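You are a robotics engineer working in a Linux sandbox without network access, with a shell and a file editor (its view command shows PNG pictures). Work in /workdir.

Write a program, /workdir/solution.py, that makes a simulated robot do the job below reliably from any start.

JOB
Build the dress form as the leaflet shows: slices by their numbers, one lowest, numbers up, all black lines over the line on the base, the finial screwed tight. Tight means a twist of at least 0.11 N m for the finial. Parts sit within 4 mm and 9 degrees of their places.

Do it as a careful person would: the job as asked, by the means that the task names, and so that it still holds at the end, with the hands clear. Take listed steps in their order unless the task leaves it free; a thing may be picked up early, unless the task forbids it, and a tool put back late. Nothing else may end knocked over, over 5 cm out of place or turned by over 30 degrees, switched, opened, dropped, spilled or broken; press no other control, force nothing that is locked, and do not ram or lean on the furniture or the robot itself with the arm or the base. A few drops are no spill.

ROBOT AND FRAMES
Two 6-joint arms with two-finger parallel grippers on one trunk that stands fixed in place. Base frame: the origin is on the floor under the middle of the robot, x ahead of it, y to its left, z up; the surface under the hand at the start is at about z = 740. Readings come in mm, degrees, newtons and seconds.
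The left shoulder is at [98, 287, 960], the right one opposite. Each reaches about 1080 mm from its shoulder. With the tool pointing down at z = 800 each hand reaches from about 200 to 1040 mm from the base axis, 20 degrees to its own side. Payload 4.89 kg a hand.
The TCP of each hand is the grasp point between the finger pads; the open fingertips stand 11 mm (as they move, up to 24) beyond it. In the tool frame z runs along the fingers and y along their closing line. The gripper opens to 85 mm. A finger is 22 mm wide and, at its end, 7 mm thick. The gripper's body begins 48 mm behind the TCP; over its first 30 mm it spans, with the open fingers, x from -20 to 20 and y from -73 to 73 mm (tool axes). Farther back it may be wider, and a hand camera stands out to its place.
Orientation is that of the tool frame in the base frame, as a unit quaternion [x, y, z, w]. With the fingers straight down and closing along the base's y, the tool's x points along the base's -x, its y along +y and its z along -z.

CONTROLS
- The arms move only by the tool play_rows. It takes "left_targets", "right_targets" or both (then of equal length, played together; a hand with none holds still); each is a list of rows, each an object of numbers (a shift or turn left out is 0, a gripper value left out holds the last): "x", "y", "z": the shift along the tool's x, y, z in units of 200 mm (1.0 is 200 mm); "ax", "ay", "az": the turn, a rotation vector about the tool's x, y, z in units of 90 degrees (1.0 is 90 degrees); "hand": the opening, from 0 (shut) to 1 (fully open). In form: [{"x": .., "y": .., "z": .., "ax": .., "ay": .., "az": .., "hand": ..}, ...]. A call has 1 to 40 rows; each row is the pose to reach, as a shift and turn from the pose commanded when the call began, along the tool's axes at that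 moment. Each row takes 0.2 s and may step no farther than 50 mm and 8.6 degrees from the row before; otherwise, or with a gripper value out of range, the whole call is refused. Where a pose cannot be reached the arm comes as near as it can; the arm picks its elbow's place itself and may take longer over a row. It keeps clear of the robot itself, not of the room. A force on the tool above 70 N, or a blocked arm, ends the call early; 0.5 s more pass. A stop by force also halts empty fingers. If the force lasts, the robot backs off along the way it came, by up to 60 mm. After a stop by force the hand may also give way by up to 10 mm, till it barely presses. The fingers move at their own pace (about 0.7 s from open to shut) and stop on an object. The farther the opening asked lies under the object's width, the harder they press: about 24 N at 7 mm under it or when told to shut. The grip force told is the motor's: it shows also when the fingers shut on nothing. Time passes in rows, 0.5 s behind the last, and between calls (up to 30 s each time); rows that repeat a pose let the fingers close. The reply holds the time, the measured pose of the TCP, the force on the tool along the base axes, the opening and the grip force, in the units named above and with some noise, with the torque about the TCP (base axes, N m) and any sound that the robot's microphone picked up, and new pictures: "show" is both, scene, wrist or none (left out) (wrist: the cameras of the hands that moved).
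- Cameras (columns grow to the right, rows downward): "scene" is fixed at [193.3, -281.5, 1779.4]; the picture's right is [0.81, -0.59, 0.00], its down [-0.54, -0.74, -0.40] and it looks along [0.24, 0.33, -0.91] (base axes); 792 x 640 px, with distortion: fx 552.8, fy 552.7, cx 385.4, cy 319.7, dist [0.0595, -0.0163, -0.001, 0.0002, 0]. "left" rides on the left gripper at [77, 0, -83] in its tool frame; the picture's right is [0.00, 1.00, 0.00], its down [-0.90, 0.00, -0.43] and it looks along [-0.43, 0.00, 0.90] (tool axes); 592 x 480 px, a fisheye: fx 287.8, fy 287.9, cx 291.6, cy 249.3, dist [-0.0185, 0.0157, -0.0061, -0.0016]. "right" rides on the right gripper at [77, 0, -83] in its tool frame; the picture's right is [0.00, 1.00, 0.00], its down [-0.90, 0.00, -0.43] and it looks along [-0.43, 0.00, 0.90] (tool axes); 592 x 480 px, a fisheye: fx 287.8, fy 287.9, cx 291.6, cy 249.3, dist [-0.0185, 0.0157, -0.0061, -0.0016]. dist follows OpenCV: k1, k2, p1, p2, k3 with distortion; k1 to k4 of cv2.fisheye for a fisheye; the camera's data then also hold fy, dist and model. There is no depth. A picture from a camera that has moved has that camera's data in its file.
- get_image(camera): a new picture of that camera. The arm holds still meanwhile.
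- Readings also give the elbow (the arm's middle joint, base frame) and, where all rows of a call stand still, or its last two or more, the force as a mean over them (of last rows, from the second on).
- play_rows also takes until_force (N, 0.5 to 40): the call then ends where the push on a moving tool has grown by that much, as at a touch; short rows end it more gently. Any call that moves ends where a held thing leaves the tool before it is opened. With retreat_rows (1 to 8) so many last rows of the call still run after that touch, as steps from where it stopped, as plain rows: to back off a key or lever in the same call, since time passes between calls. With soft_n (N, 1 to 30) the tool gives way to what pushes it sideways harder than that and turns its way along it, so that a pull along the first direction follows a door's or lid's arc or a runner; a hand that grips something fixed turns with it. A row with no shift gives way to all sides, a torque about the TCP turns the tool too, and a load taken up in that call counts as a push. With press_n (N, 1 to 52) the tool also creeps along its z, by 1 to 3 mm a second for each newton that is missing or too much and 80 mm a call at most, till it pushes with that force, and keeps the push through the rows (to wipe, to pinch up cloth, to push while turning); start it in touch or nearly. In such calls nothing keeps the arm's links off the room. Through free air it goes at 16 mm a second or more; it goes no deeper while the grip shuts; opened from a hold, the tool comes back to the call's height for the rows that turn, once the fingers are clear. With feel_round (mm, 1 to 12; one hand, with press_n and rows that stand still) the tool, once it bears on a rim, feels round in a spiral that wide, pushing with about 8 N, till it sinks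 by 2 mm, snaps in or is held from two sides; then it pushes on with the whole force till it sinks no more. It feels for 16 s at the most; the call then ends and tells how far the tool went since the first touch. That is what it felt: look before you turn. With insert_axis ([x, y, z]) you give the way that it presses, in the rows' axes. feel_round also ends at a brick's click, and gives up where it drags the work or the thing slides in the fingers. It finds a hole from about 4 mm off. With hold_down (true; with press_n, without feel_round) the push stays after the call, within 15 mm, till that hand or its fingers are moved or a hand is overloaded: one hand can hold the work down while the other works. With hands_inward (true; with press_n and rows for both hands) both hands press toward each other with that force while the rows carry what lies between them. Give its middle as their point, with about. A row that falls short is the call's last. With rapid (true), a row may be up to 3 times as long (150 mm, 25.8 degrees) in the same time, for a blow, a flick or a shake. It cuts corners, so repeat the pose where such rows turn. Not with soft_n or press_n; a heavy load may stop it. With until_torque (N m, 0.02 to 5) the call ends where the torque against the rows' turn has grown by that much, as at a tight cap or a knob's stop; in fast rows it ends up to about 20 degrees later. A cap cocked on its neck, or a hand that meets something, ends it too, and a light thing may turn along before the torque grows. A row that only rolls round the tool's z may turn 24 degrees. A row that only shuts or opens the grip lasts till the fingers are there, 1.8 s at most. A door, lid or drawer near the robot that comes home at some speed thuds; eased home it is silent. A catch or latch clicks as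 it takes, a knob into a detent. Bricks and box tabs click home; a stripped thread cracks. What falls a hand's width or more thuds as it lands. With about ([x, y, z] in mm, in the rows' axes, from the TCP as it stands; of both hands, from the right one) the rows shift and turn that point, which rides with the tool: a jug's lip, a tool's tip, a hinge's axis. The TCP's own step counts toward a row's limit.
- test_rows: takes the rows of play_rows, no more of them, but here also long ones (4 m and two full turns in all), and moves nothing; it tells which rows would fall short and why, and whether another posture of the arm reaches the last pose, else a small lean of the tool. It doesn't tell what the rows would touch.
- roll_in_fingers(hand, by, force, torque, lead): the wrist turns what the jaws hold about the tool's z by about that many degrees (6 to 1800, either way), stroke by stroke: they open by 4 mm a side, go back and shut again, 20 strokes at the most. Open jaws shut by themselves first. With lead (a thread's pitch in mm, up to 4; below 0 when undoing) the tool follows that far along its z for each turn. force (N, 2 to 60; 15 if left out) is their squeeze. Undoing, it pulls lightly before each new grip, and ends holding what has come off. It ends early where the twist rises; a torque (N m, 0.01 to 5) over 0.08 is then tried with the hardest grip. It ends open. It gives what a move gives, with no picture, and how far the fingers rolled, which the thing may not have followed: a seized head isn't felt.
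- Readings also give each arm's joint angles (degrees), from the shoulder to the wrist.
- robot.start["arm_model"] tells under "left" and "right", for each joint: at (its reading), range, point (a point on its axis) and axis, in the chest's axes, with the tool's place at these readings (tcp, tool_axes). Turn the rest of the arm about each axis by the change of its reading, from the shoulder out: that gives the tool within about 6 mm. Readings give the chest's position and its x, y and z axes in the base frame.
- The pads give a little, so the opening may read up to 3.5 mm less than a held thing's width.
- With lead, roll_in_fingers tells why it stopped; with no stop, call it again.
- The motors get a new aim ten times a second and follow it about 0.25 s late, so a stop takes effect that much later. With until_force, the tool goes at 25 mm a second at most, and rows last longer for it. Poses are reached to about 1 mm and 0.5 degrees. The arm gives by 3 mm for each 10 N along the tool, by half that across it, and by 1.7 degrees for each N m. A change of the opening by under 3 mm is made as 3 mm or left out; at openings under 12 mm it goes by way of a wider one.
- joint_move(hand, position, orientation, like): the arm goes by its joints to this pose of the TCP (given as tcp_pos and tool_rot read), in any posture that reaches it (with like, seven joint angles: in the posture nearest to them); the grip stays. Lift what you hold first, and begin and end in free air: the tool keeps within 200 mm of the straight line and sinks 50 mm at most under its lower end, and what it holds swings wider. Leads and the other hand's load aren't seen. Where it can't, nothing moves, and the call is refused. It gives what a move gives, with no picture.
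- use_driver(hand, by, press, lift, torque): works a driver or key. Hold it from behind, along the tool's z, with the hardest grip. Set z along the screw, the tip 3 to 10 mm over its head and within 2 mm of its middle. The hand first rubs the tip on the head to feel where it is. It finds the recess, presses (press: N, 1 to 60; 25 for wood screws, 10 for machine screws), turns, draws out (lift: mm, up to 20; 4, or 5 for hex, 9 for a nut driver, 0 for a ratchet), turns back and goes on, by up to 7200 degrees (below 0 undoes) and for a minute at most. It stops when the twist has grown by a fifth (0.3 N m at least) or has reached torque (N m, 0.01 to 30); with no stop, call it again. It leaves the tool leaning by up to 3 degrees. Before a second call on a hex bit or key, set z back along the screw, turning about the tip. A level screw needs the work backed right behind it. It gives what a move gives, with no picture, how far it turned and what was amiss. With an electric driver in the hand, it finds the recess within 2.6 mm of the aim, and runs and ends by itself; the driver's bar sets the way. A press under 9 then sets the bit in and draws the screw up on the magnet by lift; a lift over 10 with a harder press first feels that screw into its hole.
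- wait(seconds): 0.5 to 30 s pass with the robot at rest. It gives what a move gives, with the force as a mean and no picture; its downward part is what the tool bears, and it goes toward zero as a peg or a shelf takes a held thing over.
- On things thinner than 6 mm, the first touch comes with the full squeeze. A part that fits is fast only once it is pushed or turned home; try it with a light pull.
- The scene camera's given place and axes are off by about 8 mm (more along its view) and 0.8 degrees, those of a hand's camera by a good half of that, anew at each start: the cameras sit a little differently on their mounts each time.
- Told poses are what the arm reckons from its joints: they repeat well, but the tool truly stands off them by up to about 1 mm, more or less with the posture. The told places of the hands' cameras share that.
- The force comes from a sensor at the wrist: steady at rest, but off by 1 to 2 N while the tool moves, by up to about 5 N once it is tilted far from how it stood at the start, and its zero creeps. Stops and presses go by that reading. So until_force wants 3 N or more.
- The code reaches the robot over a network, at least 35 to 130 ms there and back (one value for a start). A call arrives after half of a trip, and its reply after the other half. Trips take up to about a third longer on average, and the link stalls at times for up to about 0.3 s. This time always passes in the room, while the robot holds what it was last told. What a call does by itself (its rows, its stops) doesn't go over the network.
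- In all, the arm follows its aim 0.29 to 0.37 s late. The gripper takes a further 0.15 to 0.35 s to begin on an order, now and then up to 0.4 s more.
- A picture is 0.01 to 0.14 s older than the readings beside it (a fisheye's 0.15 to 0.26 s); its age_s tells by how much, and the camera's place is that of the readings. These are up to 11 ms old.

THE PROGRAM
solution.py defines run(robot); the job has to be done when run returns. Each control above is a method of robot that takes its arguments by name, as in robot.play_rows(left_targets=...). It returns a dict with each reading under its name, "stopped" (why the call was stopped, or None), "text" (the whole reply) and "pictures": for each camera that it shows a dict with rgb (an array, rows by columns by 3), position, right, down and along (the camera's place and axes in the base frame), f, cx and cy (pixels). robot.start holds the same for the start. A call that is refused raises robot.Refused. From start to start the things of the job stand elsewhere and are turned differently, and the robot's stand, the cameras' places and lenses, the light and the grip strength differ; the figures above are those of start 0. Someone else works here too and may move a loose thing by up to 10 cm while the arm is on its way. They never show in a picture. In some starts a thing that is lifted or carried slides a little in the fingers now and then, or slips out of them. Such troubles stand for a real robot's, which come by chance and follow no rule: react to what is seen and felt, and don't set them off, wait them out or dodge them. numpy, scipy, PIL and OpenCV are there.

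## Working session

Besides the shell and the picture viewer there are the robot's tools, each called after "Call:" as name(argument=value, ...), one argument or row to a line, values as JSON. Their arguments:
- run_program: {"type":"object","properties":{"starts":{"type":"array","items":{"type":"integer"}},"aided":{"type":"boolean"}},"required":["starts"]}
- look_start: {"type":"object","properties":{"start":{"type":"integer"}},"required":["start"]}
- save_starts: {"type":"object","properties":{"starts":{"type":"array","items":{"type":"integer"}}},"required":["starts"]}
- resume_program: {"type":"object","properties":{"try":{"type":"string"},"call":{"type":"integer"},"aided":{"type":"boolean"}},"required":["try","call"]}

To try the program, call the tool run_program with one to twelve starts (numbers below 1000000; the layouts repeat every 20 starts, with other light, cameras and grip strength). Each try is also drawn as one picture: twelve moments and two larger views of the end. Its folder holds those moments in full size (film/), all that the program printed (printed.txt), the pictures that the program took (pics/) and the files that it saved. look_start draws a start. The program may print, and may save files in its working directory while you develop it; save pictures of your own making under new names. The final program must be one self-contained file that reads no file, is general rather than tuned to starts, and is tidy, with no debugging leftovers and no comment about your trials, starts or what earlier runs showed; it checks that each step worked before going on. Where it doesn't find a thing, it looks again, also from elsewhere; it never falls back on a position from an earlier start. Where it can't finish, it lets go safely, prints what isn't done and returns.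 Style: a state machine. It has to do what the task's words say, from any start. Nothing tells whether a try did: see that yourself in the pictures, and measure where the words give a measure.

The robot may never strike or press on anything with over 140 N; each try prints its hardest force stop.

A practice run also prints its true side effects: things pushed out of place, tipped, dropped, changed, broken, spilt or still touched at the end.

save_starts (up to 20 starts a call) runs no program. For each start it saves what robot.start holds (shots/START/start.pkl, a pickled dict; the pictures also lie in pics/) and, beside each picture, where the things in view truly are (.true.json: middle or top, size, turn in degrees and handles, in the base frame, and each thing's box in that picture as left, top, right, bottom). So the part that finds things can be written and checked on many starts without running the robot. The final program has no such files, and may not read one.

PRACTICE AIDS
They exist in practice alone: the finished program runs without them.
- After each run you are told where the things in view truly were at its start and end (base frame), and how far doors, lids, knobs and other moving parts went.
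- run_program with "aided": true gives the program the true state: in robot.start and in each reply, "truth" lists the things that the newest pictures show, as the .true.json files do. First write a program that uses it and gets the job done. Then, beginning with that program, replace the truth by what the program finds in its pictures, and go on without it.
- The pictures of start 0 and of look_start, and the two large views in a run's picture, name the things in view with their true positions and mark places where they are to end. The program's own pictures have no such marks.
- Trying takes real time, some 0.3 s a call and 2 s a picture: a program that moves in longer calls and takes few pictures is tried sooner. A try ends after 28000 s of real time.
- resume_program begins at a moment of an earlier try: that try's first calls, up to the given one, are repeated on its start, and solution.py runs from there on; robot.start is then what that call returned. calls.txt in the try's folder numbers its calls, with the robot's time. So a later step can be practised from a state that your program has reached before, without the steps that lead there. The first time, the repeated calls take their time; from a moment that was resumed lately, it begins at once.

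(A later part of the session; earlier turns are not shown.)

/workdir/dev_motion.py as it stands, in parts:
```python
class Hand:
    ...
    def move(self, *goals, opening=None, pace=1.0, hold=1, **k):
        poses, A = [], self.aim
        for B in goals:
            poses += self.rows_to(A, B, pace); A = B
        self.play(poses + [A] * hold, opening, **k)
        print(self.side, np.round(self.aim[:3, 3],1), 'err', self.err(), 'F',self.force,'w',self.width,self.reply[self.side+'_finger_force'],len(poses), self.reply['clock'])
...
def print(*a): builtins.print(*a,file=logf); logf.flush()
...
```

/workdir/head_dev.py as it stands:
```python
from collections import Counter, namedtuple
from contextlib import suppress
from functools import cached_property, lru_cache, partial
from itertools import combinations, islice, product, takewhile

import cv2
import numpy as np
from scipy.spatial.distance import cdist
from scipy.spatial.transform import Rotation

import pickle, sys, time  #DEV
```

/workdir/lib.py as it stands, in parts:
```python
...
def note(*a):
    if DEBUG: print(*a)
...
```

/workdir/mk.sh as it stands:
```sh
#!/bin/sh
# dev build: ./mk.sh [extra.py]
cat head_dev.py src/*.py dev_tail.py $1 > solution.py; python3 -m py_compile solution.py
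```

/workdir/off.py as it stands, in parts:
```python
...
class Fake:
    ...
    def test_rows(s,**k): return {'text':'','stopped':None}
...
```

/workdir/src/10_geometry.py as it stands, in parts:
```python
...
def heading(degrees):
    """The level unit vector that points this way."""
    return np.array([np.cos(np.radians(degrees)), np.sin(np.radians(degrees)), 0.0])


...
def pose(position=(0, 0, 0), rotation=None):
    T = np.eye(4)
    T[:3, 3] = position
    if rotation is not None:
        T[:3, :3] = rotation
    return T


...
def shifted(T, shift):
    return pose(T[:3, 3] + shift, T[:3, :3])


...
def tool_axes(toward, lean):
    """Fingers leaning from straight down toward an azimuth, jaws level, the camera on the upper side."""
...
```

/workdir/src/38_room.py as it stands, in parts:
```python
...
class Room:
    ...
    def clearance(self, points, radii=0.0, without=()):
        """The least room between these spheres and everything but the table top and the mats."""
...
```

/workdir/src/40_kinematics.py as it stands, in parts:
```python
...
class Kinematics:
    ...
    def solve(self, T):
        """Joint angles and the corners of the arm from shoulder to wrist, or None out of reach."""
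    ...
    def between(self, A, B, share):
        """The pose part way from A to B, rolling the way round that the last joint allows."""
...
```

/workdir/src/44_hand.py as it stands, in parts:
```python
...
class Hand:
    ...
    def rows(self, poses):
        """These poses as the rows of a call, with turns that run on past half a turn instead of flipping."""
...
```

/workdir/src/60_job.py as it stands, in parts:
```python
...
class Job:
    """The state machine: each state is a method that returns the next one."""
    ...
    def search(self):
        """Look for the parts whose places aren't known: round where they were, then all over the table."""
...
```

Call:
run_program(
  starts=[140,141,145,149,151,152,153,155,156,159,170,178],
  aided=false,
)

```text
start 140: the program ran to its end; ended at 1248 s after 591 calls; force stops 0; side effects: none; picture: runs/019_start140/film.png
truly, at the start (base frame, mm): dress form base middle [508.0, 43.0, 875.0], turned 11.0 degrees; stem ball middle [383.0, -166.0, 762.0], turned 92.0 degrees; pin dish middle [617.0, 302.0, 751.0], turned -160.0 degrees; stem column middle [425.0, 190.0, 765.0], turned 7.0 degrees; hip plate middle [492.0, -144.0, 752.0], turned 82.0 degrees; body slice middle [456.0, -354.0, 754.0], turned -44.0 degrees; body slice middle [315.0, 314.0, 754.0], turned -165.0 degrees; body slice middle [337.0, -82.0, 752.0], turned 90.0 degrees; body slice middle [407.0, 415.0, 754.0], turned -98.0 degrees; body slice middle [511.0, 264.0, 754.0], turned 31.0 degrees; body slice middle [305.0, -384.0, 754.0], turned -74.0 degrees; body slice middle [309.0, 405.0, 754.0], turned 127.0 degrees; body slice middle [397.0, -234.0, 754.0], turned -93.0 degrees; body slice middle [402.0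, 315.0, 754.0], turned -91.0 degrees; body slice middle [318.0, -239.0, 754.0], turned -84.0 degrees; body slice middle [501.0, 429.0, 754.0], turned -180.0 degrees
truly, at the end (base frame, mm): dress form base middle [507.0, 43.0, 875.0], turned 10.0 degrees; stem ball middle [507.0, 44.0, 774.0], turned 140.0 degrees; pin dish middle [508.0, 43.0, 794.0], turned -133.0 degrees; stem column middle [508.0, 42.0, 808.0], turned 65.0 degrees; hip plate middle [507.0, 43.0, 830.0], turned 8.0 degrees; body slice middle [507.0, 45.0, 841.0], turned 10.0 degrees; body slice middle [507.0, 45.0, 853.0], turned 10.0 degrees; body slice middle [507.0, 45.0, 864.0], turned 9.0 degrees; body slice middle [507.0, 44.0, 876.0], turned 7.0 degrees; body slice middle [508.0, 43.0, 888.0], turned 10.0 degrees; body slice middle [507.0, 42.0, 900.0], turned 10.0 degrees; body slice middle [508.0, 42.0, 912.0], turned 10.0 degrees; body slice middle [508.0, 39.0, 924.0], turned 10.0 degrees; body slice middle [508.0, 39.0, 936.0], turned 10.0 degrees; body slice middle [508.0, 39.0, 948.0], turned 10.0 degrees; body slice middle [508.0, 42.0, 960.0], turned 10.0 degrees
The dress form is built.

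start 141: the program ran to its end; ended at 1511 s after 732 calls; force stops 0; side effects: none; picture: runs/019_start141/film.png
truly, at the start (base frame, mm): dress form base middle [493.0, -96.0, 875.0], turned -58.0 degrees; stem ball middle [395.0, -305.0, 762.0], turned -135.0 degrees; pin dish middle [521.0, 180.0, 754.0], turned 32.0 degrees; stem column middle [554.0, 279.0, 765.0], turned -148.0 degrees; hip plate middle [478.0, -233.0, 750.0], turned -179.0 degrees; body slice middle [436.0, -511.0, 754.0], turned 8.0 degrees; body slice middle [290.0, 150.0, 754.0], turned -85.0 degrees; body slice middle [316.0, -239.0, 752.0], turned 74.0 degrees; body slice middle [380.0, 259.0, 754.0], turned -96.0 degrees; body slice middle [460.0, 87.0, 754.0], turned 23.0 degrees; body slice middle [309.0, -514.0, 754.0], turned -148.0 degrees; body slice middle [302.0, 273.0, 754.0], turned -172.0 degrees; body slice middle [431.0, -424.0, 754.0], turned -115.0 degrees; body slice middle [378.0, 159.0, 754.0], turned -89.0 degrees; body slice middle [319.0, -400.0, 754.0], turned -83.0 degrees; body slice middle [454.0, 319.0, 752.0], turned -66.0 degrees
truly, at the end (base frame, mm): dress form base middle [492.0, -96.0, 875.0], turned -58.0 degrees; pin dish middle [492.0, -97.0, 794.0], turned 98.0 degrees; stem column middle [492.0, -96.0, 808.0], turned 119.0 degrees; hip plate middle [492.0, -96.0, 830.0], turned -59.0 degrees; body slice middle [494.0, -95.0, 841.0], turned -59.0 degrees; body slice middle [494.0, -95.0, 853.0], turned -58.0 degrees; body slice middle [494.0, -95.0, 864.0], turned -58.0 degrees; body slice middle [493.0, -95.0, 876.0], turned -58.0 degrees; body slice middle [492.0, -96.0, 888.0], turned -59.0 degrees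; body slice middle [492.0, -96.0, 900.0], turned -59.0 degrees; body slice middle [491.0, -97.0, 912.0], turned -59.0 degrees; body slice middle [490.0, -98.0, 924.0], turned -58.0 degrees; body slice middle [489.0, -98.0, 936.0], turned -58.0 degrees; body slice middle [489.0, -98.0, 948.0], turned -59.0 degrees; body slice middle [492.0, -97.0, 960.0], turned -58.0 degrees; body slice middle [493.0, -96.0, 972.0], turned -59.0 degrees
The dress form is built.

start 145: the program ran to its end; ended at 1557 s after 738 calls; force stops 0; side effects: none; picture: runs/019_start145/film.png
truly, at the start (base frame, mm): dress form base middle [432.0, -73.0, 875.0], turned 69.0 degrees; stem ball middle [370.0, -247.0, 762.0], turned -95.0 degrees; pin dish middle [426.0, 226.0, 754.0], turned -93.0 degrees; stem column middle [497.0, 180.0, 765.0], turned 50.0 degrees; hip plate middle [463.0, -245.0, 752.0], turned -124.0 degrees; body slice middle [370.0, -447.0, 754.0], turned -89.0 degrees; body slice middle [270.0, 225.0, 754.0], turned -85.0 degrees; body slice middle [263.0, -247.0, 754.0], turned 105.0 degrees; body slice middle [327.0, 344.0, 754.0], turned 95.0 degrees; body slice middle [490.0, 94.0, 754.0], turned -161.0 degrees; body slice middle [277.0, -478.0, 754.0], turned -83.0 degrees; body slice middle [232.0, 346.0, 754.0], turned 89.0 degrees; body slice middle [370.0, -322.0, 754.0], turned 58.0 degrees; body slice middle [343.0, 226.0, 754.0], turned -91.0 degrees; body slice middle [286.0, -347.0, 754.0], turned -88.0 degrees; body slice middle [473.0, 326.0, 754.0], turned 166.0 degrees
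truly, at the end (base frame, mm): dress form base middle [432.0, -74.0, 875.0], turned 69.0 degrees; pin dish middle [432.0, -74.0, 794.0], turned -103.0 degrees; hip plate middle [432.0, -73.0, 830.0], turned 69.0 degrees; body slice middle [430.0, -73.0, 841.0], turned 69.0 degrees; body slice middle [430.0, -73.0, 853.0], turned 69.0 degrees; body slice middle [430.0, -73.0, 864.0], turned 70.0 degrees; body slice middle [431.0, -74.0, 876.0], turned 69.0 degrees; body slice middle [432.0, -74.0, 888.0], turned 69.0 degrees; body slice middle [433.0, -74.0, 900.0], turned 69.0 degrees; body slice middle [433.0, -74.0, 912.0], turned 69.0 degrees; body slice middle [436.0, -75.0, 924.0], turned 70.0 degrees; body slice middle [436.0, -75.0, 936.0], turned 70.0 degrees; body slice middle [436.0, -75.0, 948.0], turned 69.0 degrees; body slice middle [433.0, -74.0, 960.0], turned 69.0 degrees; body slice middle [432.0, -74.0, 972.0], turned 69.0 degrees; neck middle [432.0, -74.0, 984.0], turned -142.0 degrees
The dress form is built.

start 149: the program ran to its end; ended at 1564 s after 791 calls; force stops 0; side effects: none; picture: runs/019_start149/film.png
truly, at the start (base frame, mm): dress form base middle [670.0, -77.0, 875.0], turned 91.0 degrees; stem ball middle [574.0, -195.0, 762.0], turned 57.0 degrees; pin dish middle [738.0, 285.0, 754.0], turned 27.0 degrees; stem column middle [570.0, 79.0, 765.0], turned 177.0 degrees; hip plate middle [644.0, -271.0, 752.0], turned 17.0 degrees; body slice middle [580.0, -449.0, 754.0], turned -105.0 degrees; body slice middle [475.0, 206.0, 754.0], turned -81.0 degrees; body slice middle [480.0, -240.0, 754.0], turned -95.0 degrees; body slice middle [575.0, 369.0, 753.0], turned -71.0 degrees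; body slice middle [632.0, 132.0, 754.0], turned -156.0 degrees; body slice middle [483.0, -484.0, 754.0], turned -12.0 degrees; body slice middle [460.0, 320.0, 754.0], turned 79.0 degrees; body slice middle [554.0, -339.0, 754.0], turned -96.0 degrees; body slice middle [547.0, 213.0, 754.0], turned -86.0 degrees; body slice middle [466.0, -418.0, 754.0], turned -178.0 degrees; body slice middle [674.0, 373.0, 754.0], turned -16.0 degrees
truly, at the end (base frame, mm): dress form base middle [671.0, -77.0, 875.0], turned 89.0 degrees; stem ball middle [671.0, -77.0, 774.0], turned 27.0 degrees; pin dish middle [671.0, -76.0, 794.0], turned 32.0 degrees; stem column middle [671.0, -76.0, 808.0], turned -104.0 degrees; body slice middle [669.0, -77.0, 841.0], turned 90.0 degrees; body slice middle [669.0, -77.0, 853.0], turned 89.0 degrees; body slice middle [669.0, -77.0, 864.0], turned 89.0 degrees; body slice middle [669.0, -77.0, 876.0], turned 89.0 degrees; body slice middle [671.0, -77.0, 888.0], turned 89.0 degrees; body slice middle [671.0, -77.0, 900.0], turned 89.0 degrees; body slice middle [672.0, -77.0, 912.0], turned 89.0 degrees; body slice middle [675.0, -77.0, 924.0], turned 90.0 degrees; body slice middle [675.0, -77.0, 936.0], turned 89.0 degrees; body slice middle [675.0, -77.0, 948.0], turned 89.0 degrees; body slice middle [672.0, -77.0, 960.0], turned 89.0 degrees; body slice middle [670.0, -77.0, 972.0], turned 89.0 degrees
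The dress form is built.

start 151: the program ran to its end; ended at 1412 s after 671 calls; force stops 0; side effects: none; picture: runs/019_start151/film.png
truly, at the start (base frame, mm): dress form base middle [490.0, -22.0, 875.0], turned 143.0 degrees; stem ball middle [554.0, -218.0, 762.0], turned -41.0 degrees; pin dish middle [597.0, 314.0, 754.0], turned -10.0 degrees; stem column middle [633.0, 138.0, 753.0], turned -88.0 degrees; hip plate middle [473.0, -180.0, 752.0], turned -93.0 degrees; body slice middle [412.0, -385.0, 754.0], turned -84.0 degrees; body slice middle [329.0, 265.0, 754.0], turned -86.0 degrees; body slice middle [317.0, -193.0, 754.0], turned -91.0 degrees; body slice middle [407.0, 365.0, 754.0], turned -98.0 degrees; body slice middle [440.0, 145.0, 754.0], turned 139.0 degrees; body slice middle [331.0, -392.0, 754.0], turned -82.0 degrees; body slice middle [326.0, 365.0, 754.0], turned -89.0 degrees; body slice middle [398.0, -286.0, 754.0], turned -92.0 degrees; body slice middle [402.0, 265.0, 754.0], turned -91.0 degrees; body slice middle [320.0, -293.0, 754.0], turned -82.0 degrees; body slice middle [484.0, 365.0, 754.0], turned -91.0 degrees
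truly, at the end (base frame, mm): dress form base middle [490.0, -22.0, 875.0], turned 144.0 degrees; pin dish middle [490.0, -21.0, 794.0], turned 10.0 degrees; stem column middle [490.0, -21.0, 808.0], turned 179.0 degrees; hip plate middle [490.0, -22.0, 830.0], turned -37.0 degrees; body slice middle [488.0, -24.0, 841.0], turned 144.0 degrees; body slice middle [488.0, -24.0, 853.0], turned 144.0 degrees; body slice middle [488.0, -24.0, 864.0], turned 144.0 degrees; body slice middle [489.0, -23.0, 876.0], turned 144.0 degrees; body slice middle [490.0, -22.0, 888.0], turned 144.0 degrees; body slice middle [490.0, -21.0, 900.0], turned 144.0 degrees; body slice middle [490.0, -21.0, 912.0], turned 144.0 degrees; body slice middle [492.0, -19.0, 924.0], turned 144.0 degrees; body slice middle [492.0, -19.0, 936.0], turned 144.0 degrees; body slice middle [492.0, -19.0, 948.0], turned 144.0 degrees; body slice middle [490.0, -21.0, 960.0], turned 145.0 degrees; body slice middle [490.0, -22.0, 972.0], turned 147.0 degrees
The dress form is built.

start 152: the program ran to its end; ended at 1302 s after 610 calls; force stops 0; side effects: none; picture: runs/019_start152/film.png
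truly, at the start (base frame, mm): dress form base middle [531.0, -79.0, 875.0], turned 95.0 degrees; stem ball middle [603.0, -276.0, 762.0], turned 82.0 degrees; pin dish middle [617.0, 293.0, 754.0], turned 9.0 degrees; stem column middle [659.0, 96.0, 761.0], turned -64.0 degrees; hip plate middle [556.0, -195.0, 752.0], turned 96.0 degrees; body slice middle [458.0, -425.0, 754.0], turned -88.0 degrees; body slice middle [374.0, 213.0, 754.0], turned -88.0 degrees; body slice middle [382.0, -186.0, 754.0], turned 93.0 degrees; body slice middle [458.0, 359.0, 753.0], turned -61.0 degrees; body slice middle [550.0, 79.0, 754.0], turned -140.0 degrees; body slice middle [349.0, -439.0, 754.0], turned -103.0 degrees; body slice middle [374.0, 312.0, 754.0], turned -91.0 degrees; body slice middle [453.0, -254.0, 754.0], turned -81.0 degrees; body slice middle [447.0, 210.0, 754.0], turned -93.0 degrees; body slice middle [373.0, -325.0, 754.0], turned -87.0 degrees; body slice middle [532.0, 307.0, 754.0], turned -93.0 degrees
truly, at the end (base frame, mm): dress form base middle [531.0, -79.0, 875.0], turned 95.0 degrees; pin dish middle [532.0, -80.0, 794.0], turned 26.0 degrees; stem column middle [531.0, -79.0, 808.0], turned -11.0 degrees; body slice middle [530.0, -79.0, 841.0], turned 95.0 degrees; body slice middle [529.0, -80.0, 853.0], turned 95.0 degrees; body slice middle [529.0, -79.0, 864.0], turned 96.0 degrees; body slice middle [530.0, -80.0, 876.0], turned 95.0 degrees; body slice middle [532.0, -79.0, 888.0], turned 95.0 degrees; body slice middle [532.0, -79.0, 900.0], turned 95.0 degrees; body slice middle [533.0, -79.0, 912.0], turned 95.0 degrees; body slice middle [535.0, -79.0, 924.0], turned 95.0 degrees; body slice middle [535.0, -79.0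, 936.0], turned 96.0 degrees; body slice middle [535.0, -79.0, 948.0], turned 96.0 degrees; body slice middle [532.0, -79.0, 960.0], turned 95.0 degrees; body slice middle [531.0, -79.0, 972.0], turned 96.0 degrees; neck middle [531.0, -79.0, 984.0], turned 149.0 degrees
The dress form is built.

start 153: the program ran to its end; ended at 1342 s after 665 calls; force stops 0; side effects: none; picture: runs/019_start153/film.png
truly, at the start (base frame, mm): dress form base middle [677.0, -21.0, 875.0], turned -98.0 degrees; stem ball middle [654.0, -454.0, 762.0], turned 139.0 degrees; pin dish middle [638.0, 231.0, 754.0], turned -98.0 degrees; stem column middle [584.0, 153.0, 765.0], turned 50.0 degrees; hip plate middle [640.0, -178.0, 752.0], turned 125.0 degrees; body slice middle [558.0, -425.0, 754.0], turned -88.0 degrees; body slice middle [483.0, 244.0, 754.0], turned -91.0 degrees; body slice middle [488.0, -219.0, 754.0], turned 76.0 degrees; body slice middle [559.0, 341.0, 754.0], turned -65.0 degrees; body slice middle [664.0, 142.0, 754.0], turned 105.0 degrees; body slice middle [476.0, -425.0, 754.0], turned -87.0 degrees; body slice middle [468.0, 335.0, 754.0], turned -90.0 degrees; body slice middle [552.0, -325.0, 754.0], turned -96.0 degrees; body slice middle [556.0, 238.0, 754.0], turned -96.0 degrees; body slice middle [452.0, -349.0, 754.0], turned -164.0 degrees; body slice middle [670.0, 358.0, 754.0], turned 3.0 degrees
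truly, at the end (base frame, mm): dress form base middle [677.0, -21.0, 875.0], turned -99.0 degrees; stem ball middle [677.0, -22.0, 774.0], turned 74.0 degrees; pin dish middle [677.0, -22.0, 794.0], turned -78.0 degrees; stem column middle [677.0, -21.0, 808.0], turned 139.0 degrees; hip plate middle [677.0, -21.0, 830.0], turned -99.0 degrees; body slice middle [679.0, -21.0, 841.0], turned -99.0 degrees; body slice middle [679.0, -22.0, 853.0], turned -99.0 degrees; body slice middle [679.0, -21.0, 864.0], turned -99.0 degrees; body slice middle [678.0, -21.0, 876.0], turned -99.0 degrees; body slice middle [677.0, -21.0, 888.0], turned -99.0 degrees; body slice middle [677.0, -21.0, 900.0], turned -99.0 degrees; body slice middle [676.0, -21.0, 912.0], turned -99.0 degrees; body slice middle [674.0, -20.0, 924.0], turned -99.0 degrees; body slice middle [673.0, -20.0, 936.0], turned -99.0 degrees; body slice middle [674.0, -20.0, 948.0], turned -99.0 degrees; body slice middle [676.0, -21.0, 960.0], turned -99.0 degrees
The dress form is built.

start 155: the program ran to its end; ended at 1345 s after 652 calls; force stops 0; side effects: none; picture: runs/019_start155/film.png
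truly, at the start (base frame, mm): dress form base middle [458.0, -28.0, 875.0], turned 72.0 degrees; stem ball middle [385.0, -176.0, 756.0], turned 54.0 degrees; pin dish middle [615.0, 201.0, 751.0], turned -152.0 degrees; stem column middle [404.0, 146.0, 765.0], turned 133.0 degrees; hip plate middle [504.0, -277.0, 752.0], turned 107.0 degrees; body slice middle [410.0, -481.0, 754.0], turned -112.0 degrees; body slice middle [329.0, 215.0, 754.0], turned -86.0 degrees; body slice middle [309.0, -225.0, 754.0], turned -112.0 degrees; body slice middle [405.0, 347.0, 754.0], turned -99.0 degrees; body slice middle [495.0, 101.0, 754.0], turned -138.0 degrees; body slice middle [303.0, -437.0, 754.0], turned 45.0 degrees; body slice middle [306.0, 302.0, 754.0], turned 170.0 degrees; body slice middle [400.0, -343.0, 754.0], turned -96.0 degrees; body slice middle [402.0, 215.0, 754.0], turned -91.0 degrees; body slice middle [301.0, -342.0, 754.0], turned 130.0 degrees; body slice middle [519.0, 308.0, 754.0], turned 162.0 degrees
truly, at the end (base frame, mm): dress form base middle [458.0, -28.0, 875.0], turned 72.0 degrees; stem ball middle [458.0, -28.0, 774.0], turned 110.0 degrees; pin dish middle [458.0, -27.0, 794.0], turned -165.0 degrees; stem column middle [458.0, -28.0, 808.0], turned 66.0 degrees; hip plate middle [458.0, -28.0, 830.0], turned 71.0 degrees; body slice middle [456.0, -27.0, 841.0], turned 72.0 degrees; body slice middle [456.0, -27.0, 853.0], turned 72.0 degrees; body slice middle [456.0, -27.0, 864.0], turned 72.0 degrees; body slice middle [457.0, -28.0, 876.0], turned 72.0 degrees; body slice middle [458.0, -28.0, 888.0], turned 72.0 degrees; body slice middle [458.0, -28.0, 900.0], turned 72.0 degrees; body slice middle [459.0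, -28.0, 912.0], turned 72.0 degrees; body slice middle [461.0, -29.0, 924.0], turned 72.0 degrees; body slice middle [461.0, -29.0, 936.0], turned 72.0 degrees; body slice middle [461.0, -29.0, 948.0], turned 72.0 degrees; body slice middle [459.0, -28.0, 960.0], turned 72.0 degrees
The dress form is built.

start 156: the program ran to its end; ended at 907 s after 517 calls; force stops 0; side effects: none; picture: runs/019_start156/film.png
truly, at the start (base frame, mm): dress form base middle [536.0, -52.0, 875.0], turned 112.0 degrees; stem ball middle [422.0, -183.0, 762.0], turned 39.0 degrees; pin dish middle [476.0, 211.0, 754.0], turned -101.0 degrees; stem column middle [534.0, 148.0, 765.0], turned 14.0 degrees; hip plate middle [516.0, -185.0, 752.0], turned -124.0 degrees; body slice middle [422.0, -485.0, 751.0], turned -38.0 degrees; body slice middle [322.0, 231.0, 754.0], turned -93.0 degrees; body slice middle [307.0, -215.0, 754.0], turned 126.0 degrees; body slice middle [412.0, 320.0, 754.0], turned -105.0 degrees; body slice middle [451.0, 102.0, 754.0], turned -43.0 degrees; body slice middle [307.0, -485.0, 750.0], turned -175.0 degrees; body slice middle [331.0, 331.0, 754.0], turned -96.0 degrees; body slice middle [402.0, -325.0, 754.0], turned -96.0 degrees; body slice middle [394.0, 222.0, 754.0], turned -99.0 degrees; body slice middle [323.0, -325.0, 754.0], turned -87.0 degrees; body slice middle [488.0, 311.0, 754.0], turned -99.0 degrees
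truly, at the end (base frame, mm): dress form base middle [536.0, -52.0, 875.0], turned 112.0 degrees; stem ball middle [536.0, -52.0, 774.0], turned -146.0 degrees; pin dish middle [537.0, -52.0, 794.0], turned -105.0 degrees; stem column middle [537.0, -52.0, 808.0], turned 114.0 degrees; hip plate middle [536.0, -52.0, 830.0], turned -68.0 degrees; body slice middle [534.0, -53.0, 841.0], turned 112.0 degrees; body slice middle [534.0, -53.0, 853.0], turned 112.0 degrees; body slice middle [534.0, -53.0, 864.0], turned 112.0 degrees; body slice middle [535.0, -52.0, 876.0], turned 112.0 degrees; body slice middle [536.0, -52.0, 888.0], turned 112.0 degrees; body slice middle [537.0, -52.0, 900.0], turned 112.0 degrees; body slice middle [537.0, -52.0, 912.0], turned 112.0 degrees; body slice middle [540.0, -51.0, 924.0], turned 112.0 degrees; body slice middle [540.0, -51.0, 936.0], turned 113.0 degrees; body slice middle [540.0, -50.0, 948.0], turned 112.0 degrees; body slice middle [537.0, -51.0, 960.0], turned 112.0 degrees
Not done: slice 12, neck, cap, finial

start 159: the program ran to its end; ended at 1215 s after 566 calls; force stops 0; side effects: none; picture: runs/019_start159/film.png
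truly, at the start (base frame, mm): dress form base middle [479.0, -56.0, 875.0], turned 120.0 degrees; stem ball middle [483.0, -241.0, 762.0], turned 9.0 degrees; pin dish middle [530.0, 233.0, 754.0], turned 111.0 degrees; stem column middle [561.0, 100.0, 765.0], turned -36.0 degrees; hip plate middle [469.0, -464.0, 752.0], turned 85.0 degrees; body slice middle [363.0, -482.0, 754.0], turned 84.0 degrees; body slice middle [336.0, 220.0, 754.0], turned -83.0 degrees; body slice middle [325.0, -243.0, 754.0], turned -96.0 degrees; body slice middle [404.0, 349.0, 754.0], turned -11.0 degrees; body slice middle [443.0, 89.0, 754.0], turned 31.0 degrees; body slice middle [286.0, -472.0, 754.0], turned -118.0 degrees; body slice middle [297.0, 327.0, 754.0], turned 166.0 degrees; body slice middle [398.0, -342.0, 754.0], turned -96.0 degrees; body slice middle [409.0, 224.0, 754.0], turned -88.0 degrees; body slice middle [319.0, -343.0, 754.0], turned -87.0 degrees; body slice middle [510.0, 374.0, 754.0], turned -154.0 degrees
truly, at the end (base frame, mm): dress form base middle [479.0, -56.0, 875.0], turned 120.0 degrees; pin dish middle [480.0, -56.0, 794.0], turned 156.0 degrees; stem column middle [479.0, -55.0, 808.0], turned -57.0 degrees; hip plate middle [479.0, -55.0, 830.0], turned -59.0 degrees; body slice middle [478.0, -57.0, 841.0], turned 120.0 degrees; body slice middle [477.0, -57.0, 853.0], turned 121.0 degrees; body slice middle [477.0, -56.0, 864.0], turned 120.0 degrees; body slice middle [478.0, -56.0, 876.0], turned 121.0 degrees; body slice middle [479.0, -56.0, 888.0], turned 120.0 degrees; body slice middle [480.0, -55.0, 900.0], turned 120.0 degrees; body slice middle [480.0, -55.0, 912.0], turned 120.0 degrees; body slice middle [482.0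, -54.0, 924.0], turned 120.0 degrees; body slice middle [483.0, -54.0, 936.0], turned 120.0 degrees; body slice middle [482.0, -54.0, 948.0], turned 120.0 degrees; body slice middle [480.0, -55.0, 960.0], turned 120.0 degrees; body slice middle [479.0, -56.0, 972.0], turned 120.0 degrees
The dress form is built.

start 170: the program ran to its end; ended at 1525 s after 799 calls; force stops 0; side effects: none; picture: runs/019_start170/film.png
truly, at the start (base frame, mm): dress form base middle [571.0, -117.0, 875.0], turned -169.0 degrees; stem ball middle [621.0, -296.0, 762.0], turned 105.0 degrees; pin dish middle [649.0, 169.0, 754.0], turned -145.0 degrees; stem column middle [690.0, 24.0, 753.0], turned -73.0 degrees; hip plate middle [471.0, -244.0, 752.0], turned -96.0 degrees; body slice middle [448.0, -511.0, 753.0], turned 54.0 degrees; body slice middle [390.0, 181.0, 754.0], turned -89.0 degrees; body slice middle [379.0, -237.0, 754.0], turned -4.0 degrees; body slice middle [515.0, 284.0, 754.0], turned -179.0 degrees; body slice middle [570.0, 21.0, 753.0], turned -132.0 degrees; body slice middle [339.0, -475.0, 754.0], turned -159.0 degrees; body slice middle [362.0, 290.0, 754.0], turned -106.0 degrees; body slice middle [441.0, -325.0, 754.0], turned -85.0 degrees; body slice middle [463.0, 176.0, 754.0], turned -95.0 degrees; body slice middle [344.0, -357.0, 754.0], turned -44.0 degrees; body slice middle [637.0, 266.0, 754.0], turned 41.0 degrees
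truly, at the end (base frame, mm): dress form base middle [571.0, -117.0, 875.0], turned -169.0 degrees; stem ball middle [572.0, -117.0, 774.0], turned 113.0 degrees; pin dish middle [572.0, -117.0, 794.0], turned 138.0 degrees; stem column middle [571.0, -117.0, 808.0], turned 141.0 degrees; hip plate middle [571.0, -117.0, 830.0], turned 12.0 degrees; body slice middle [572.0, -119.0, 841.0], turned -169.0 degrees; body slice middle [572.0, -119.0, 853.0], turned -169.0 degrees; body slice middle [572.0, -119.0, 864.0], turned -169.0 degrees; body slice middle [571.0, -118.0, 876.0], turned -169.0 degrees; body slice middle [571.0, -117.0, 888.0], turned -169.0 degrees; body slice middle [571.0, -116.0, 900.0], turned -169.0 degrees; body slice middle [571.0, -116.0, 912.0], turned -170.0 degrees; body slice middle [571.0, -114.0, 924.0], turned -169.0 degrees; body slice middle [571.0, -114.0, 936.0], turned -169.0 degrees; body slice middle [571.0, -114.0, 948.0], turned -169.0 degrees; body slice middle [571.0, -116.0, 960.0], turned -169.0 degrees
The dress form is built.

start 178: the program ran to its end; ended at 1125 s after 531 calls; force stops 0; side effects: none; picture: runs/019_start178/film.png
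truly, at the start (base frame, mm): dress form base middle [436.0, -52.0, 875.0], turned -94.0 degrees; stem ball middle [356.0, -225.0, 762.0], turned -94.0 degrees; pin dish middle [435.0, 209.0, 754.0], turned -101.0 degrees; stem column middle [518.0, 167.0, 765.0], turned 148.0 degrees; hip plate middle [442.0, -191.0, 752.0], turned -100.0 degrees; body slice middle [396.0, -479.0, 752.0], turned -153.0 degrees; body slice middle [265.0, 249.0, 754.0], turned 90.0 degrees; body slice middle [279.0, -225.0, 754.0], turned -96.0 degrees; body slice middle [370.0, 319.0, 754.0], turned -106.0 degrees; body slice middle [415.0, 71.0, 754.0], turned 175.0 degrees; body slice middle [284.0, -457.0, 754.0], turned -122.0 degrees; body slice middle [289.0, 351.0, 754.0], turned 89.0 degrees; body slice middle [352.0, -325.0, 754.0], turned -96.0 degrees; body slice middle [352.0, 220.0, 754.0], turned -99.0 degrees; body slice middle [273.0, -325.0, 754.0], turned -87.0 degrees; body slice middle [488.0, 342.0, 754.0], turned -70.0 degrees
truly, at the end (base frame, mm): dress form base middle [436.0, -52.0, 875.0], turned -94.0 degrees; stem ball middle [435.0, -52.0, 774.0], turned -136.0 degrees; pin dish middle [436.0, -52.0, 794.0], turned -97.0 degrees; stem column middle [437.0, -53.0, 808.0], turned 152.0 degrees; hip plate middle [436.0, -52.0, 830.0], turned -94.0 degrees; body slice middle [438.0, -52.0, 841.0], turned -95.0 degrees; body slice middle [438.0, -52.0, 853.0], turned -94.0 degrees; body slice middle [438.0, -52.0, 864.0], turned -95.0 degrees; body slice middle [437.0, -52.0, 876.0], turned -95.0 degrees; body slice middle [436.0, -52.0, 888.0], turned -95.0 degrees; body slice middle [436.0, -52.0, 900.0], turned -95.0 degrees; body slice middle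 [435.0, -52.0, 912.0], turned -95.0 degrees; body slice middle [433.0, -52.0, 924.0], turned -94.0 degrees; body slice middle [433.0, -52.0, 936.0], turned -94.0 degrees; body slice middle [433.0, -51.0, 948.0], turned -95.0 degrees; body slice middle [435.0, -52.0, 960.0], turned -95.0 degrees
The dress form is built.
```

View /workdir/runs/019_start156/film.png

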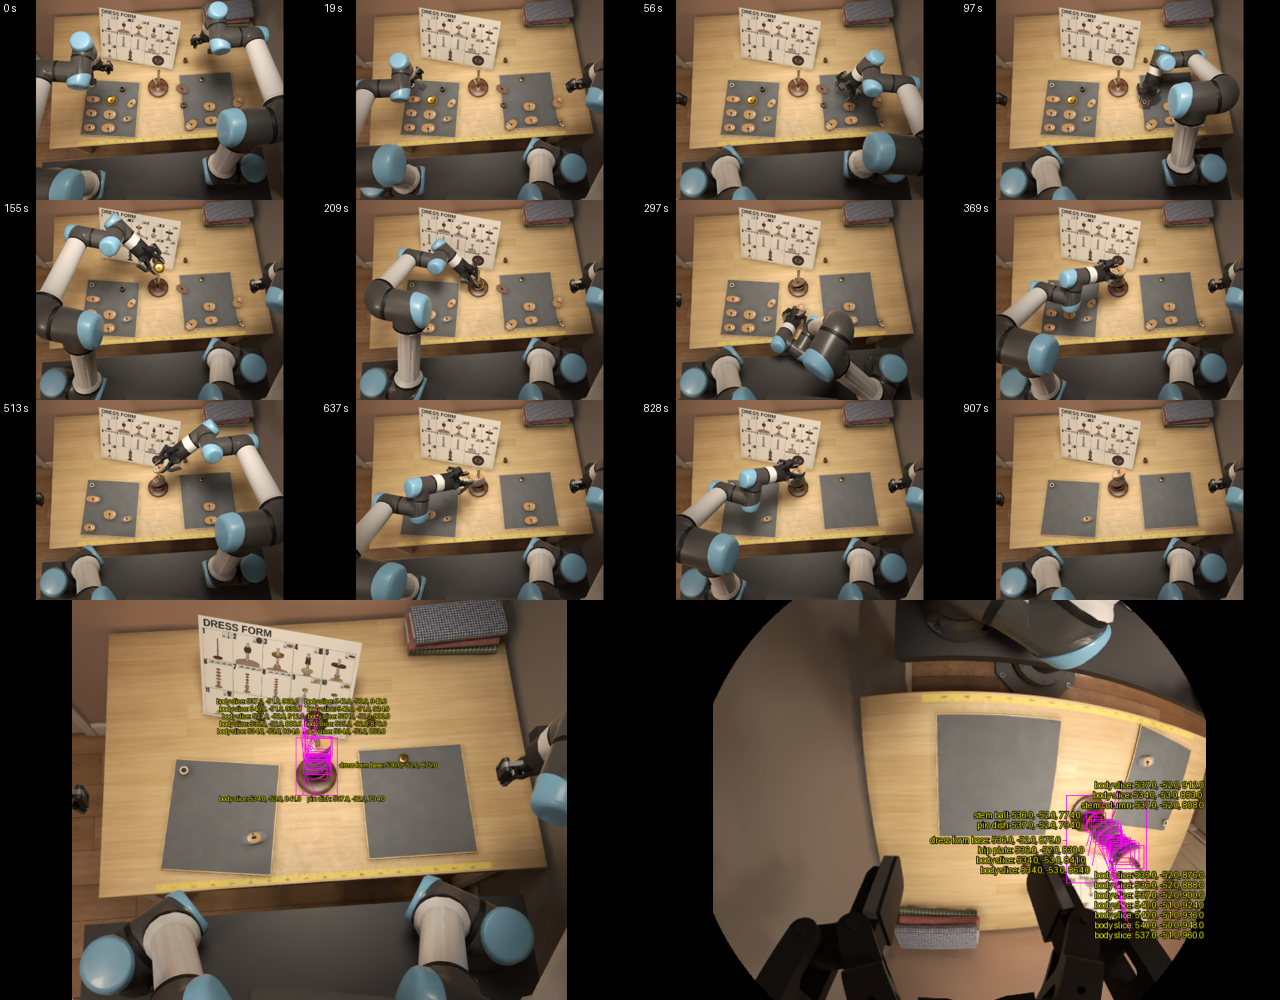

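```bash
cd /workdir
tail -110 runs/019_start156/calls.txt | awk '{printf "%s:%s:%s  ", $1,$2,substr($4,1,4)}'; echo; ls runs/019_start156/pics | grep png | tail -12; ls runs/019_start156 runs/019_start156/film
```

```text
408:759.3:play  409:760.9:play  410:762.2:play  411:763.2:play  412:764.7:play  413:764.9:test  414:771.1:play  415:771.1:get_  416:772.9:play  417:772.9:get_  418:775.6:play  419:777.7:play  420:781.2:play  421:783.2:play  422:785.6:play  423:787.0:play  424:788.7:play  425:788.8:get_  426:789.2:test  427:792.9:play  428:793.0:test  429:797.3:play  430:797.4:get_  431:799.9:play  432:801.5:play  433:803.1:play  434:804.4:play  435:806.4:play  436:807.3:play  437:808.9:play  438:809.1:test  439:814.9:play  440:818.0:play  441:818.0:get_  442:819.8:play  443:819.8:get_  444:822.5:play  445:824.6:play  446:828.1:play  447:829.5:play  448:832.1:play  449:833.4:play  450:835.2:play  451:835.2:get_  452:835.5:test  453:838.3:play  454:838.4:get_  455:839.5:play  456:840.6:play  457:841.6:play  458:842.7:play  459:843.7:play  460:844.8:play  461:845.8:play  462:846.9:play  463:847.8:play  464:849.0:play  465:849.9:play  466:851.1:play  467:852.0:play  468:853.1:play  469:854.1:play  470:855.2:play  471:856.2:play  472:857.3:play  473:858.2:play  474:859.4:play  475:860.3:play  476:861.5:play  477:862.4:play  478:863.5:play  479:864.5:play  480:865.6:play  481:866.6:play  482:867.7:play  483:868.7:play  484:869.8:play  485:870.8:play  486:871.9:play  487:872.8:play  488:874.0:play  489:874.9:play  490:876.2:play  491:877.1:play  492:878.3:play  493:879.2:play  494:880.3:play  495:881.3:play  496:882.4:play  497:883.4:play  498:884.5:play  499:885.5:play  500:886.6:play  501:887.6:play  502:888.7:play  503:889.6:play  504:890.8:play  505:891.7:play  506:892.9:play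  507:893.8:play  508:895.0:play  509:895.9:play  510:897.0:play  511:898.0:play  512:899.1:play  513:900.1:play  514:901.2:play  515:902.1:play  516:902.4:test  517:906.7:play  
436_left.png
438_left.png
446_left.png
452_right.png
461_right.png
463_right.png
472_right.png
477_left.png
488_left.png
490_left.png
499_left.png
502_left.png
runs/019_start156:
calls.txt
film
film.png
pics
printed.txt
solution.py

runs/019_start156/film:
00_0s.png
01_19s.png
02_56s.png
03_97s.png
04_155s.png
05_209s.png
06_297s.png
07_369s.png
08_513s.png
09_637s.png
10_828s.png
11_907s.png
```

```bash
cd /workdir && cat runs/019_start156/pics/502_left.json; cat > solution.py <<'E'
def show(r):
    print('\n'.join(l[:260] for l in r['text'].split('\n') if not l.startswith(('right', 'chest', 'truth'))), '\n--')
def run(robot):
    show(robot.start)
    show(robot.play_rows(left_targets=[{}, {}]))
E
```

```text
{"position": [358.2, 165.0, 928.0], "right": [-0.9867, -0.1621, 0.0014], "down": [-0.1414, 0.8568, -0.4958], "along": [0.0791, -0.4894, -0.8684], "f": 287.8, "cx": 291.6, "cy": 249.3, "fy": 287.9, "dist": [-0.0185, 0.0157, -0.0061, -0.0016], "model": "fisheye", "age_s": 0.258}
```

Call:
resume_program(
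  try="019_start156",
  call=455,
  aided=true,
)

```text
start 156: the program ran to its end; ended at 841 s after 1 calls; force stops 0; side effects: none; picture: runs/020_start156/film.png
truly, at the start (base frame, mm): dress form base middle [536.0, -52.0, 875.0], turned 112.0 degrees; stem ball middle [422.0, -183.0, 762.0], turned 39.0 degrees; pin dish middle [476.0, 211.0, 754.0], turned -101.0 degrees; stem column middle [534.0, 148.0, 765.0], turned 14.0 degrees; hip plate middle [516.0, -185.0, 752.0], turned -124.0 degrees; body slice middle [422.0, -485.0, 751.0], turned -38.0 degrees; body slice middle [322.0, 231.0, 754.0], turned -93.0 degrees; body slice middle [307.0, -215.0, 754.0], turned 126.0 degrees; body slice middle [412.0, 320.0, 754.0], turned -105.0 degrees; body slice middle [451.0, 102.0, 754.0], turned -43.0 degrees; body slice middle [307.0, -485.0, 750.0], turned -175.0 degrees; body slice middle [331.0, 331.0, 754.0], turned -96.0 degrees; body slice middle [402.0, -325.0, 754.0], turned -96.0 degrees; body slice middle [394.0, 222.0, 754.0], turned -99.0 degrees; body slice middle [323.0, -325.0, 754.0], turned -87.0 degrees; body slice middle [488.0, 311.0, 754.0], turned -99.0 degrees
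truly, at the end (base frame, mm): dress form base middle [536.0, -52.0, 875.0], turned 112.0 degrees; stem ball middle [536.0, -52.0, 774.0], turned -146.0 degrees; pin dish middle [537.0, -52.0, 794.0], turned -105.0 degrees; stem column middle [537.0, -52.0, 808.0], turned 114.0 degrees; hip plate middle [536.0, -52.0, 830.0], turned -68.0 degrees; body slice middle [534.0, -53.0, 841.0], turned 112.0 degrees; body slice middle [534.0, -53.0, 853.0], turned 112.0 degrees; body slice middle [534.0, -53.0, 864.0], turned 112.0 degrees; body slice middle [535.0, -52.0, 876.0], turned 112.0 degrees; body slice middle [536.0, -52.0, 888.0], turned 112.0 degrees; body slice middle [537.0, -52.0, 900.0], turned 112.0 degrees; body slice middle [537.0, -52.0, 912.0], turned 112.0 degrees; body slice middle [540.0, -51.0, 924.0], turned 112.0 degrees; body slice middle [540.0, -51.0, 936.0], turned 113.0 degrees; body slice middle [540.0, -50.0, 948.0], turned 112.0 degrees; body slice middle [537.0, -51.0, 960.0], turned 112.0 degrees
clock: 839.5
left_tcp_pos: [362.1, 140.0, 814.2]
left_tool_rot: [0.675, -0.574, 0.353, 0.3]
left_force: [-0.7, 2.6, -1.0]
left_torque: [-0.33, -0.13, 0.06]
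left_grip_width: 56.8
left_finger_force: 0.0
left_joint angles: [-11.1, 24.2, 0.0, 159.5, 181.1, 34.8, 86.9]
left_elbow: [232.0, 446.9, 1347.9]
left hand out of reach, approached as far as the arm can: row 2 (row 2: the arm would meet the robot's body; short by 6.0 mm and 0.0 degrees)
left joints allow a turn about the tool's z of: [260.0, -80.0] 
--
clock: 840.6
left_tcp_pos: [362.1, 140.0, 814.1]
left_tool_rot: [0.675, -0.574, 0.353, 0.3]
left_force: [-0.7, 2.7, -1.0]
left_mean force: [-0.6, 2.6, -0.92]
left_torque: [-0.34, -0.12, 0.07]
left_grip_width: 56.8
left_finger_force: 0.0
left_joint angles: [-11.1, 24.2, 0.0, 159.5, 181.1, 34.8, 86.9]
left_elbow: [232.0, 446.9, 1347.9]
left joints allow a turn about the tool's z of: [260.0, -80.0] 
--
```

```bash
cd /workdir && cp tmp/final_v1.py solution.py
```

```text
(no output)
```

```bash
cd /workdir && cat > exp.py <<'E'

def run(robot):
    import re
    job = Job(robot); hand = job.hands[0]; job.room.base = pose((1500, 0, 740)); job.room.leaflet = None
    hand.move(shifted(hand.aim, (60, 0, 150)))
    hand.move(hand.home)
    out = []
    for z, (toward, lean), az in product((775, 820, 900), [(t, 55) for t in range(0, 360, 30)] + [(180, 0), (90, 0), (270, 25), (180, 25), (0, 25)], (-25, 10)):
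        far, near = [pose((*(np.array([98, 287, 0]) + r * heading(az))[:2], z), tool_axes(toward, lean)) for r in (520, 130)]
        if job.planner.clearance(hand, far, 57) < 2: continue
        poses = [hand.arm.between(hand.aim, far, s) for s in np.linspace(0.1, 1, 10)] + [hand.arm.between(far, near, s) for s in np.arange(1, 31) / 30]
        try: text = robot.test_rows(**hand.rows(poses))['text']
        except robot.Refused as e: note('refused', e); continue
        m = re.search(r'\(row (\d+): ([^;]*)', text)
        first = re.search(r'rows? (\d+)', text)
        cl = [job.planner.clearance(hand, T, 57) for T in poses]
        mine = next((k + 1 for k in range(9, 40) if cl[k] < 4), 41)
        k = int(first[1]) if m else 41
        s = hand.arm.solve(poses[min(k, 40) - 1])
        note(z, toward, lean, az, 'oracle', k, 'mine', mine, 'LATE' if 10 < k < mine else '', s and s[0].round(), round(cl[min(k, 40) - 1]), m and m[2][:40], '|', text[:110].replace('\n', ' ') if len(out) < 2 else ''); out.append(k)
    print(len(out))
E
./mk.sh exp.py
```

```text
(no output)
```

Call:
resume_program(
  try="019_start156",
  call=455,
  aided=true,
)

```text
start 156: the program crashed; ended at 840 s after 0 calls; force stops 0; side effects: none; picture: runs/021_start156/film.png
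truly, at the start (base frame, mm): dress form base middle [536.0, -52.0, 875.0], turned 112.0 degrees; stem ball middle [422.0, -183.0, 762.0], turned 39.0 degrees; pin dish middle [476.0, 211.0, 754.0], turned -101.0 degrees; stem column middle [534.0, 148.0, 765.0], turned 14.0 degrees; hip plate middle [516.0, -185.0, 752.0], turned -124.0 degrees; body slice middle [422.0, -485.0, 751.0], turned -38.0 degrees; body slice middle [322.0, 231.0, 754.0], turned -93.0 degrees; body slice middle [307.0, -215.0, 754.0], turned 126.0 degrees; body slice middle [412.0, 320.0, 754.0], turned -105.0 degrees; body slice middle [451.0, 102.0, 754.0], turned -43.0 degrees; body slice middle [307.0, -485.0, 750.0], turned -175.0 degrees; body slice middle [331.0, 331.0, 754.0], turned -96.0 degrees; body slice middle [402.0, -325.0, 754.0], turned -96.0 degrees; body slice middle [394.0, 222.0, 754.0], turned -99.0 degrees; body slice middle [323.0, -325.0, 754.0], turned -87.0 degrees; body slice middle [488.0, 311.0, 754.0], turned -99.0 degrees
truly, at the end (base frame, mm): dress form base middle [536.0, -52.0, 875.0], turned 112.0 degrees; stem ball middle [536.0, -52.0, 774.0], turned -146.0 degrees; pin dish middle [537.0, -52.0, 794.0], turned -105.0 degrees; stem column middle [537.0, -52.0, 808.0], turned 114.0 degrees; hip plate middle [536.0, -52.0, 830.0], turned -68.0 degrees; body slice middle [534.0, -53.0, 841.0], turned 112.0 degrees; body slice middle [534.0, -53.0, 853.0], turned 112.0 degrees; body slice middle [534.0, -53.0, 864.0], turned 112.0 degrees; body slice middle [535.0, -52.0, 876.0], turned 112.0 degrees; body slice middle [536.0, -52.0, 888.0], turned 112.0 degrees; body slice middle [537.0, -52.0, 900.0], turned 112.0 degrees; body slice middle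 [537.0, -52.0, 912.0], turned 112.0 degrees; body slice middle [540.0, -51.0, 924.0], turned 112.0 degrees; body slice middle [540.0, -51.0, 936.0], turned 113.0 degrees; body slice middle [540.0, -50.0, 948.0], turned 112.0 degrees; body slice middle [537.0, -51.0, 960.0], turned 112.0 degrees
Traceback (most recent call last):
  File "solution.py", line 2164, in run
    job = Job(robot); hand = job.hands[0]; job.room.base = pose((1500, 0, 740)); job.room.leaflet = None
  File "solution.py", line 1608, in __init__
    self.room = Room(robot.start["pictures"]["scene"]["position"])
                     ~~~~~~~~~~~~~~~~~~~~~~~^^^^^^^^^
KeyError: 'scene'
```

```bash
cd /workdir && cp tmp/final_v1.py solution.py; cut -c1-200 runs/021_start156/log.txt | tail -n +3
```

```text
(no output)
```

```bash
cd /workdir && sed -i 's/^    import re$/    import re\n    robot.start["pictures"]["scene"] = {"position": (0, 0, 3000)}/' exp.py && ./mk.sh exp.py
```

```text
(no output)
```

Call:
resume_program(
  try="019_start156",
  call=455,
  aided=true,
)

```text
start 156: the program ran to its end; ended at 856 s after 98 calls; force stops 0; side effects: none; picture: runs/022_start156/film.png
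truly, at the start (base frame, mm): dress form base middle [536.0, -52.0, 875.0], turned 112.0 degrees; stem ball middle [422.0, -183.0, 762.0], turned 39.0 degrees; pin dish middle [476.0, 211.0, 754.0], turned -101.0 degrees; stem column middle [534.0, 148.0, 765.0], turned 14.0 degrees; hip plate middle [516.0, -185.0, 752.0], turned -124.0 degrees; body slice middle [422.0, -485.0, 751.0], turned -38.0 degrees; body slice middle [322.0, 231.0, 754.0], turned -93.0 degrees; body slice middle [307.0, -215.0, 754.0], turned 126.0 degrees; body slice middle [412.0, 320.0, 754.0], turned -105.0 degrees; body slice middle [451.0, 102.0, 754.0], turned -43.0 degrees; body slice middle [307.0, -485.0, 750.0], turned -175.0 degrees; body slice middle [331.0, 331.0, 754.0], turned -96.0 degrees; body slice middle [402.0, -325.0, 754.0], turned -96.0 degrees; body slice middle [394.0, 222.0, 754.0], turned -99.0 degrees; body slice middle [323.0, -325.0, 754.0], turned -87.0 degrees; body slice middle [488.0, 311.0, 754.0], turned -99.0 degrees
truly, at the end (base frame, mm): dress form base middle [536.0, -52.0, 875.0], turned 112.0 degrees; stem ball middle [536.0, -52.0, 774.0], turned -146.0 degrees; pin dish middle [537.0, -52.0, 794.0], turned -105.0 degrees; stem column middle [537.0, -52.0, 808.0], turned 114.0 degrees; hip plate middle [536.0, -52.0, 830.0], turned -68.0 degrees; body slice middle [534.0, -53.0, 841.0], turned 112.0 degrees; body slice middle [534.0, -53.0, 853.0], turned 112.0 degrees; body slice middle [534.0, -53.0, 864.0], turned 112.0 degrees; body slice middle [535.0, -52.0, 876.0], turned 112.0 degrees; body slice middle [536.0, -52.0, 888.0], turned 112.0 degrees; body slice middle [537.0, -52.0, 900.0], turned 112.0 degrees; body slice middle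 [537.0, -52.0, 912.0], turned 112.0 degrees; body slice middle [540.0, -51.0, 924.0], turned 112.0 degrees; body slice middle [540.0, -51.0, 936.0], turned 113.0 degrees; body slice middle [540.0, -50.0, 948.0], turned 112.0 degrees; body slice middle [537.0, -51.0, 960.0], turned 112.0 degrees
96
```

```bash
cd /workdir && cp tmp/final_v1.py solution.py; wc -l runs/022_start156/log.txt; grep oracle runs/022_start156/log.txt | head -2 | cut -c1-250;  grep LATE runs/022_start156/log.txt | cut -c1-120
```

```text
98 runs/022_start156/log.txt
775 0 55 -25 oracle 20 mine 19  [  35.   52.  139.  240.  118. -158.] -7 the arm would meet the robot's body | left hand would fall short: row 20, 21, 22, 23, 24, 25, 26, 27, 28, 29, 30, 31, 32, 33, 34, 35, 36, 37, 38, 39
775 30 55 -25 oracle 35 mine 36 LATE [ 57.  39. 153. 196. 145. -95.] 6 the arm would meet the robot's body | left hand would fall short: row 35, 36, 37, 38, 39, 40 (row 35: the arm would meet the robot's body; short by 
775 30 55 -25 oracle 35 mine 36 LATE [ 57.  39. 153. 196. 145. -95.] 6 the arm would meet the robot's body | left hand w
775 60 55 -25 oracle 38 mine 39 LATE [ 57.  24. 142. 133. 137. -48.] 5 the arm would meet the robot's body | 
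775 60 55 10 oracle 39 mine 40 LATE [ 47.  26. 157. 160. 142. -62.] 5 the arm would meet the robot's body | 
775 90 55 -25 oracle 39 mine 40 LATE [ 48.  25. 131. 109. 123. -27.] 8 the arm would meet the robot's body | 
775 90 55 10 oracle 40 mine 41 LATE [ 39.  20. 145. 123. 129. -35.] 6 the arm would meet the robot's body | 
775 300 55 -25 oracle 23 mine 26 LATE [ -6.  54. 154. 239.  42. 128.] 18 the arm would meet the robot's body | 
775 330 55 10 oracle 19 mine 21 LATE [-38.  56. 157. 241.  41. 125.] 22 the arm would meet the robot's body | 
775 270 25 10 oracle 32 mine 33 LATE [-32.  -0. 160. 145.  69.  55.] 49 the arm would meet the robot's body | 
775 0 25 -25 oracle 32 mine 33 LATE [  28.   24.  160.  206.  102. -154.] 63 the arm would meet the robot's body | 
820 0 55 -25 oracle 30 mine 31 LATE [  41.   49.  157.  254.  122. -154.] 13 the arm would meet the robot's body | 
820 30 55 10 oracle 26 mine 27 LATE [  13.   50.  158.  255.  124. -152.] 6 the arm would meet the robot's body | 
820 270 55 -25 oracle 31 mine 32 LATE [-22.   5. 160. 136.  41.  55.] 63 the arm would meet the robot's body | 
820 180 0 -25 oracle 40 mine 41 LATE [ 17. -22. 160. 138.  90.  17.] 32 the arm would meet the robot's body | 
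820 90 0 -25 oracle 40 mine 41 LATE [ 17. -22. 160. 138.  90. -73.] 21 the arm would meet the robot's body | 
900 240 55 -25 oracle 38 mine 39 LATE [-23. -16. 147.  82.  60.  23.] 6 the arm would meet the robot's body | 
900 270 55 10 oracle 33 mine 34 LATE [-51. -17. 147.  82.  59.  25.] 6 the arm would meet the robot's body | 
900 300 55 -25 oracle 24 mine 25 LATE [ -7.  11. 160. 200.  41. 126.] 82 the arm would meet the robot's body | 
900 90 0 10 oracle 39 mine 40 LATE [ -9. -49. 153. 105.  90. -99.] 5 the arm would meet the robot's body | 
900 0 25 -25 oracle 37 mine 38 LATE [  29.  -32.  160.  149.  102. -153.] 84 the arm would meet the robot's body | 
900 0 25 10 oracle 29 mine 30 LATE [-15. -31. 160. 153.  84. 167.] 93 the arm would meet the robot's body | 
```

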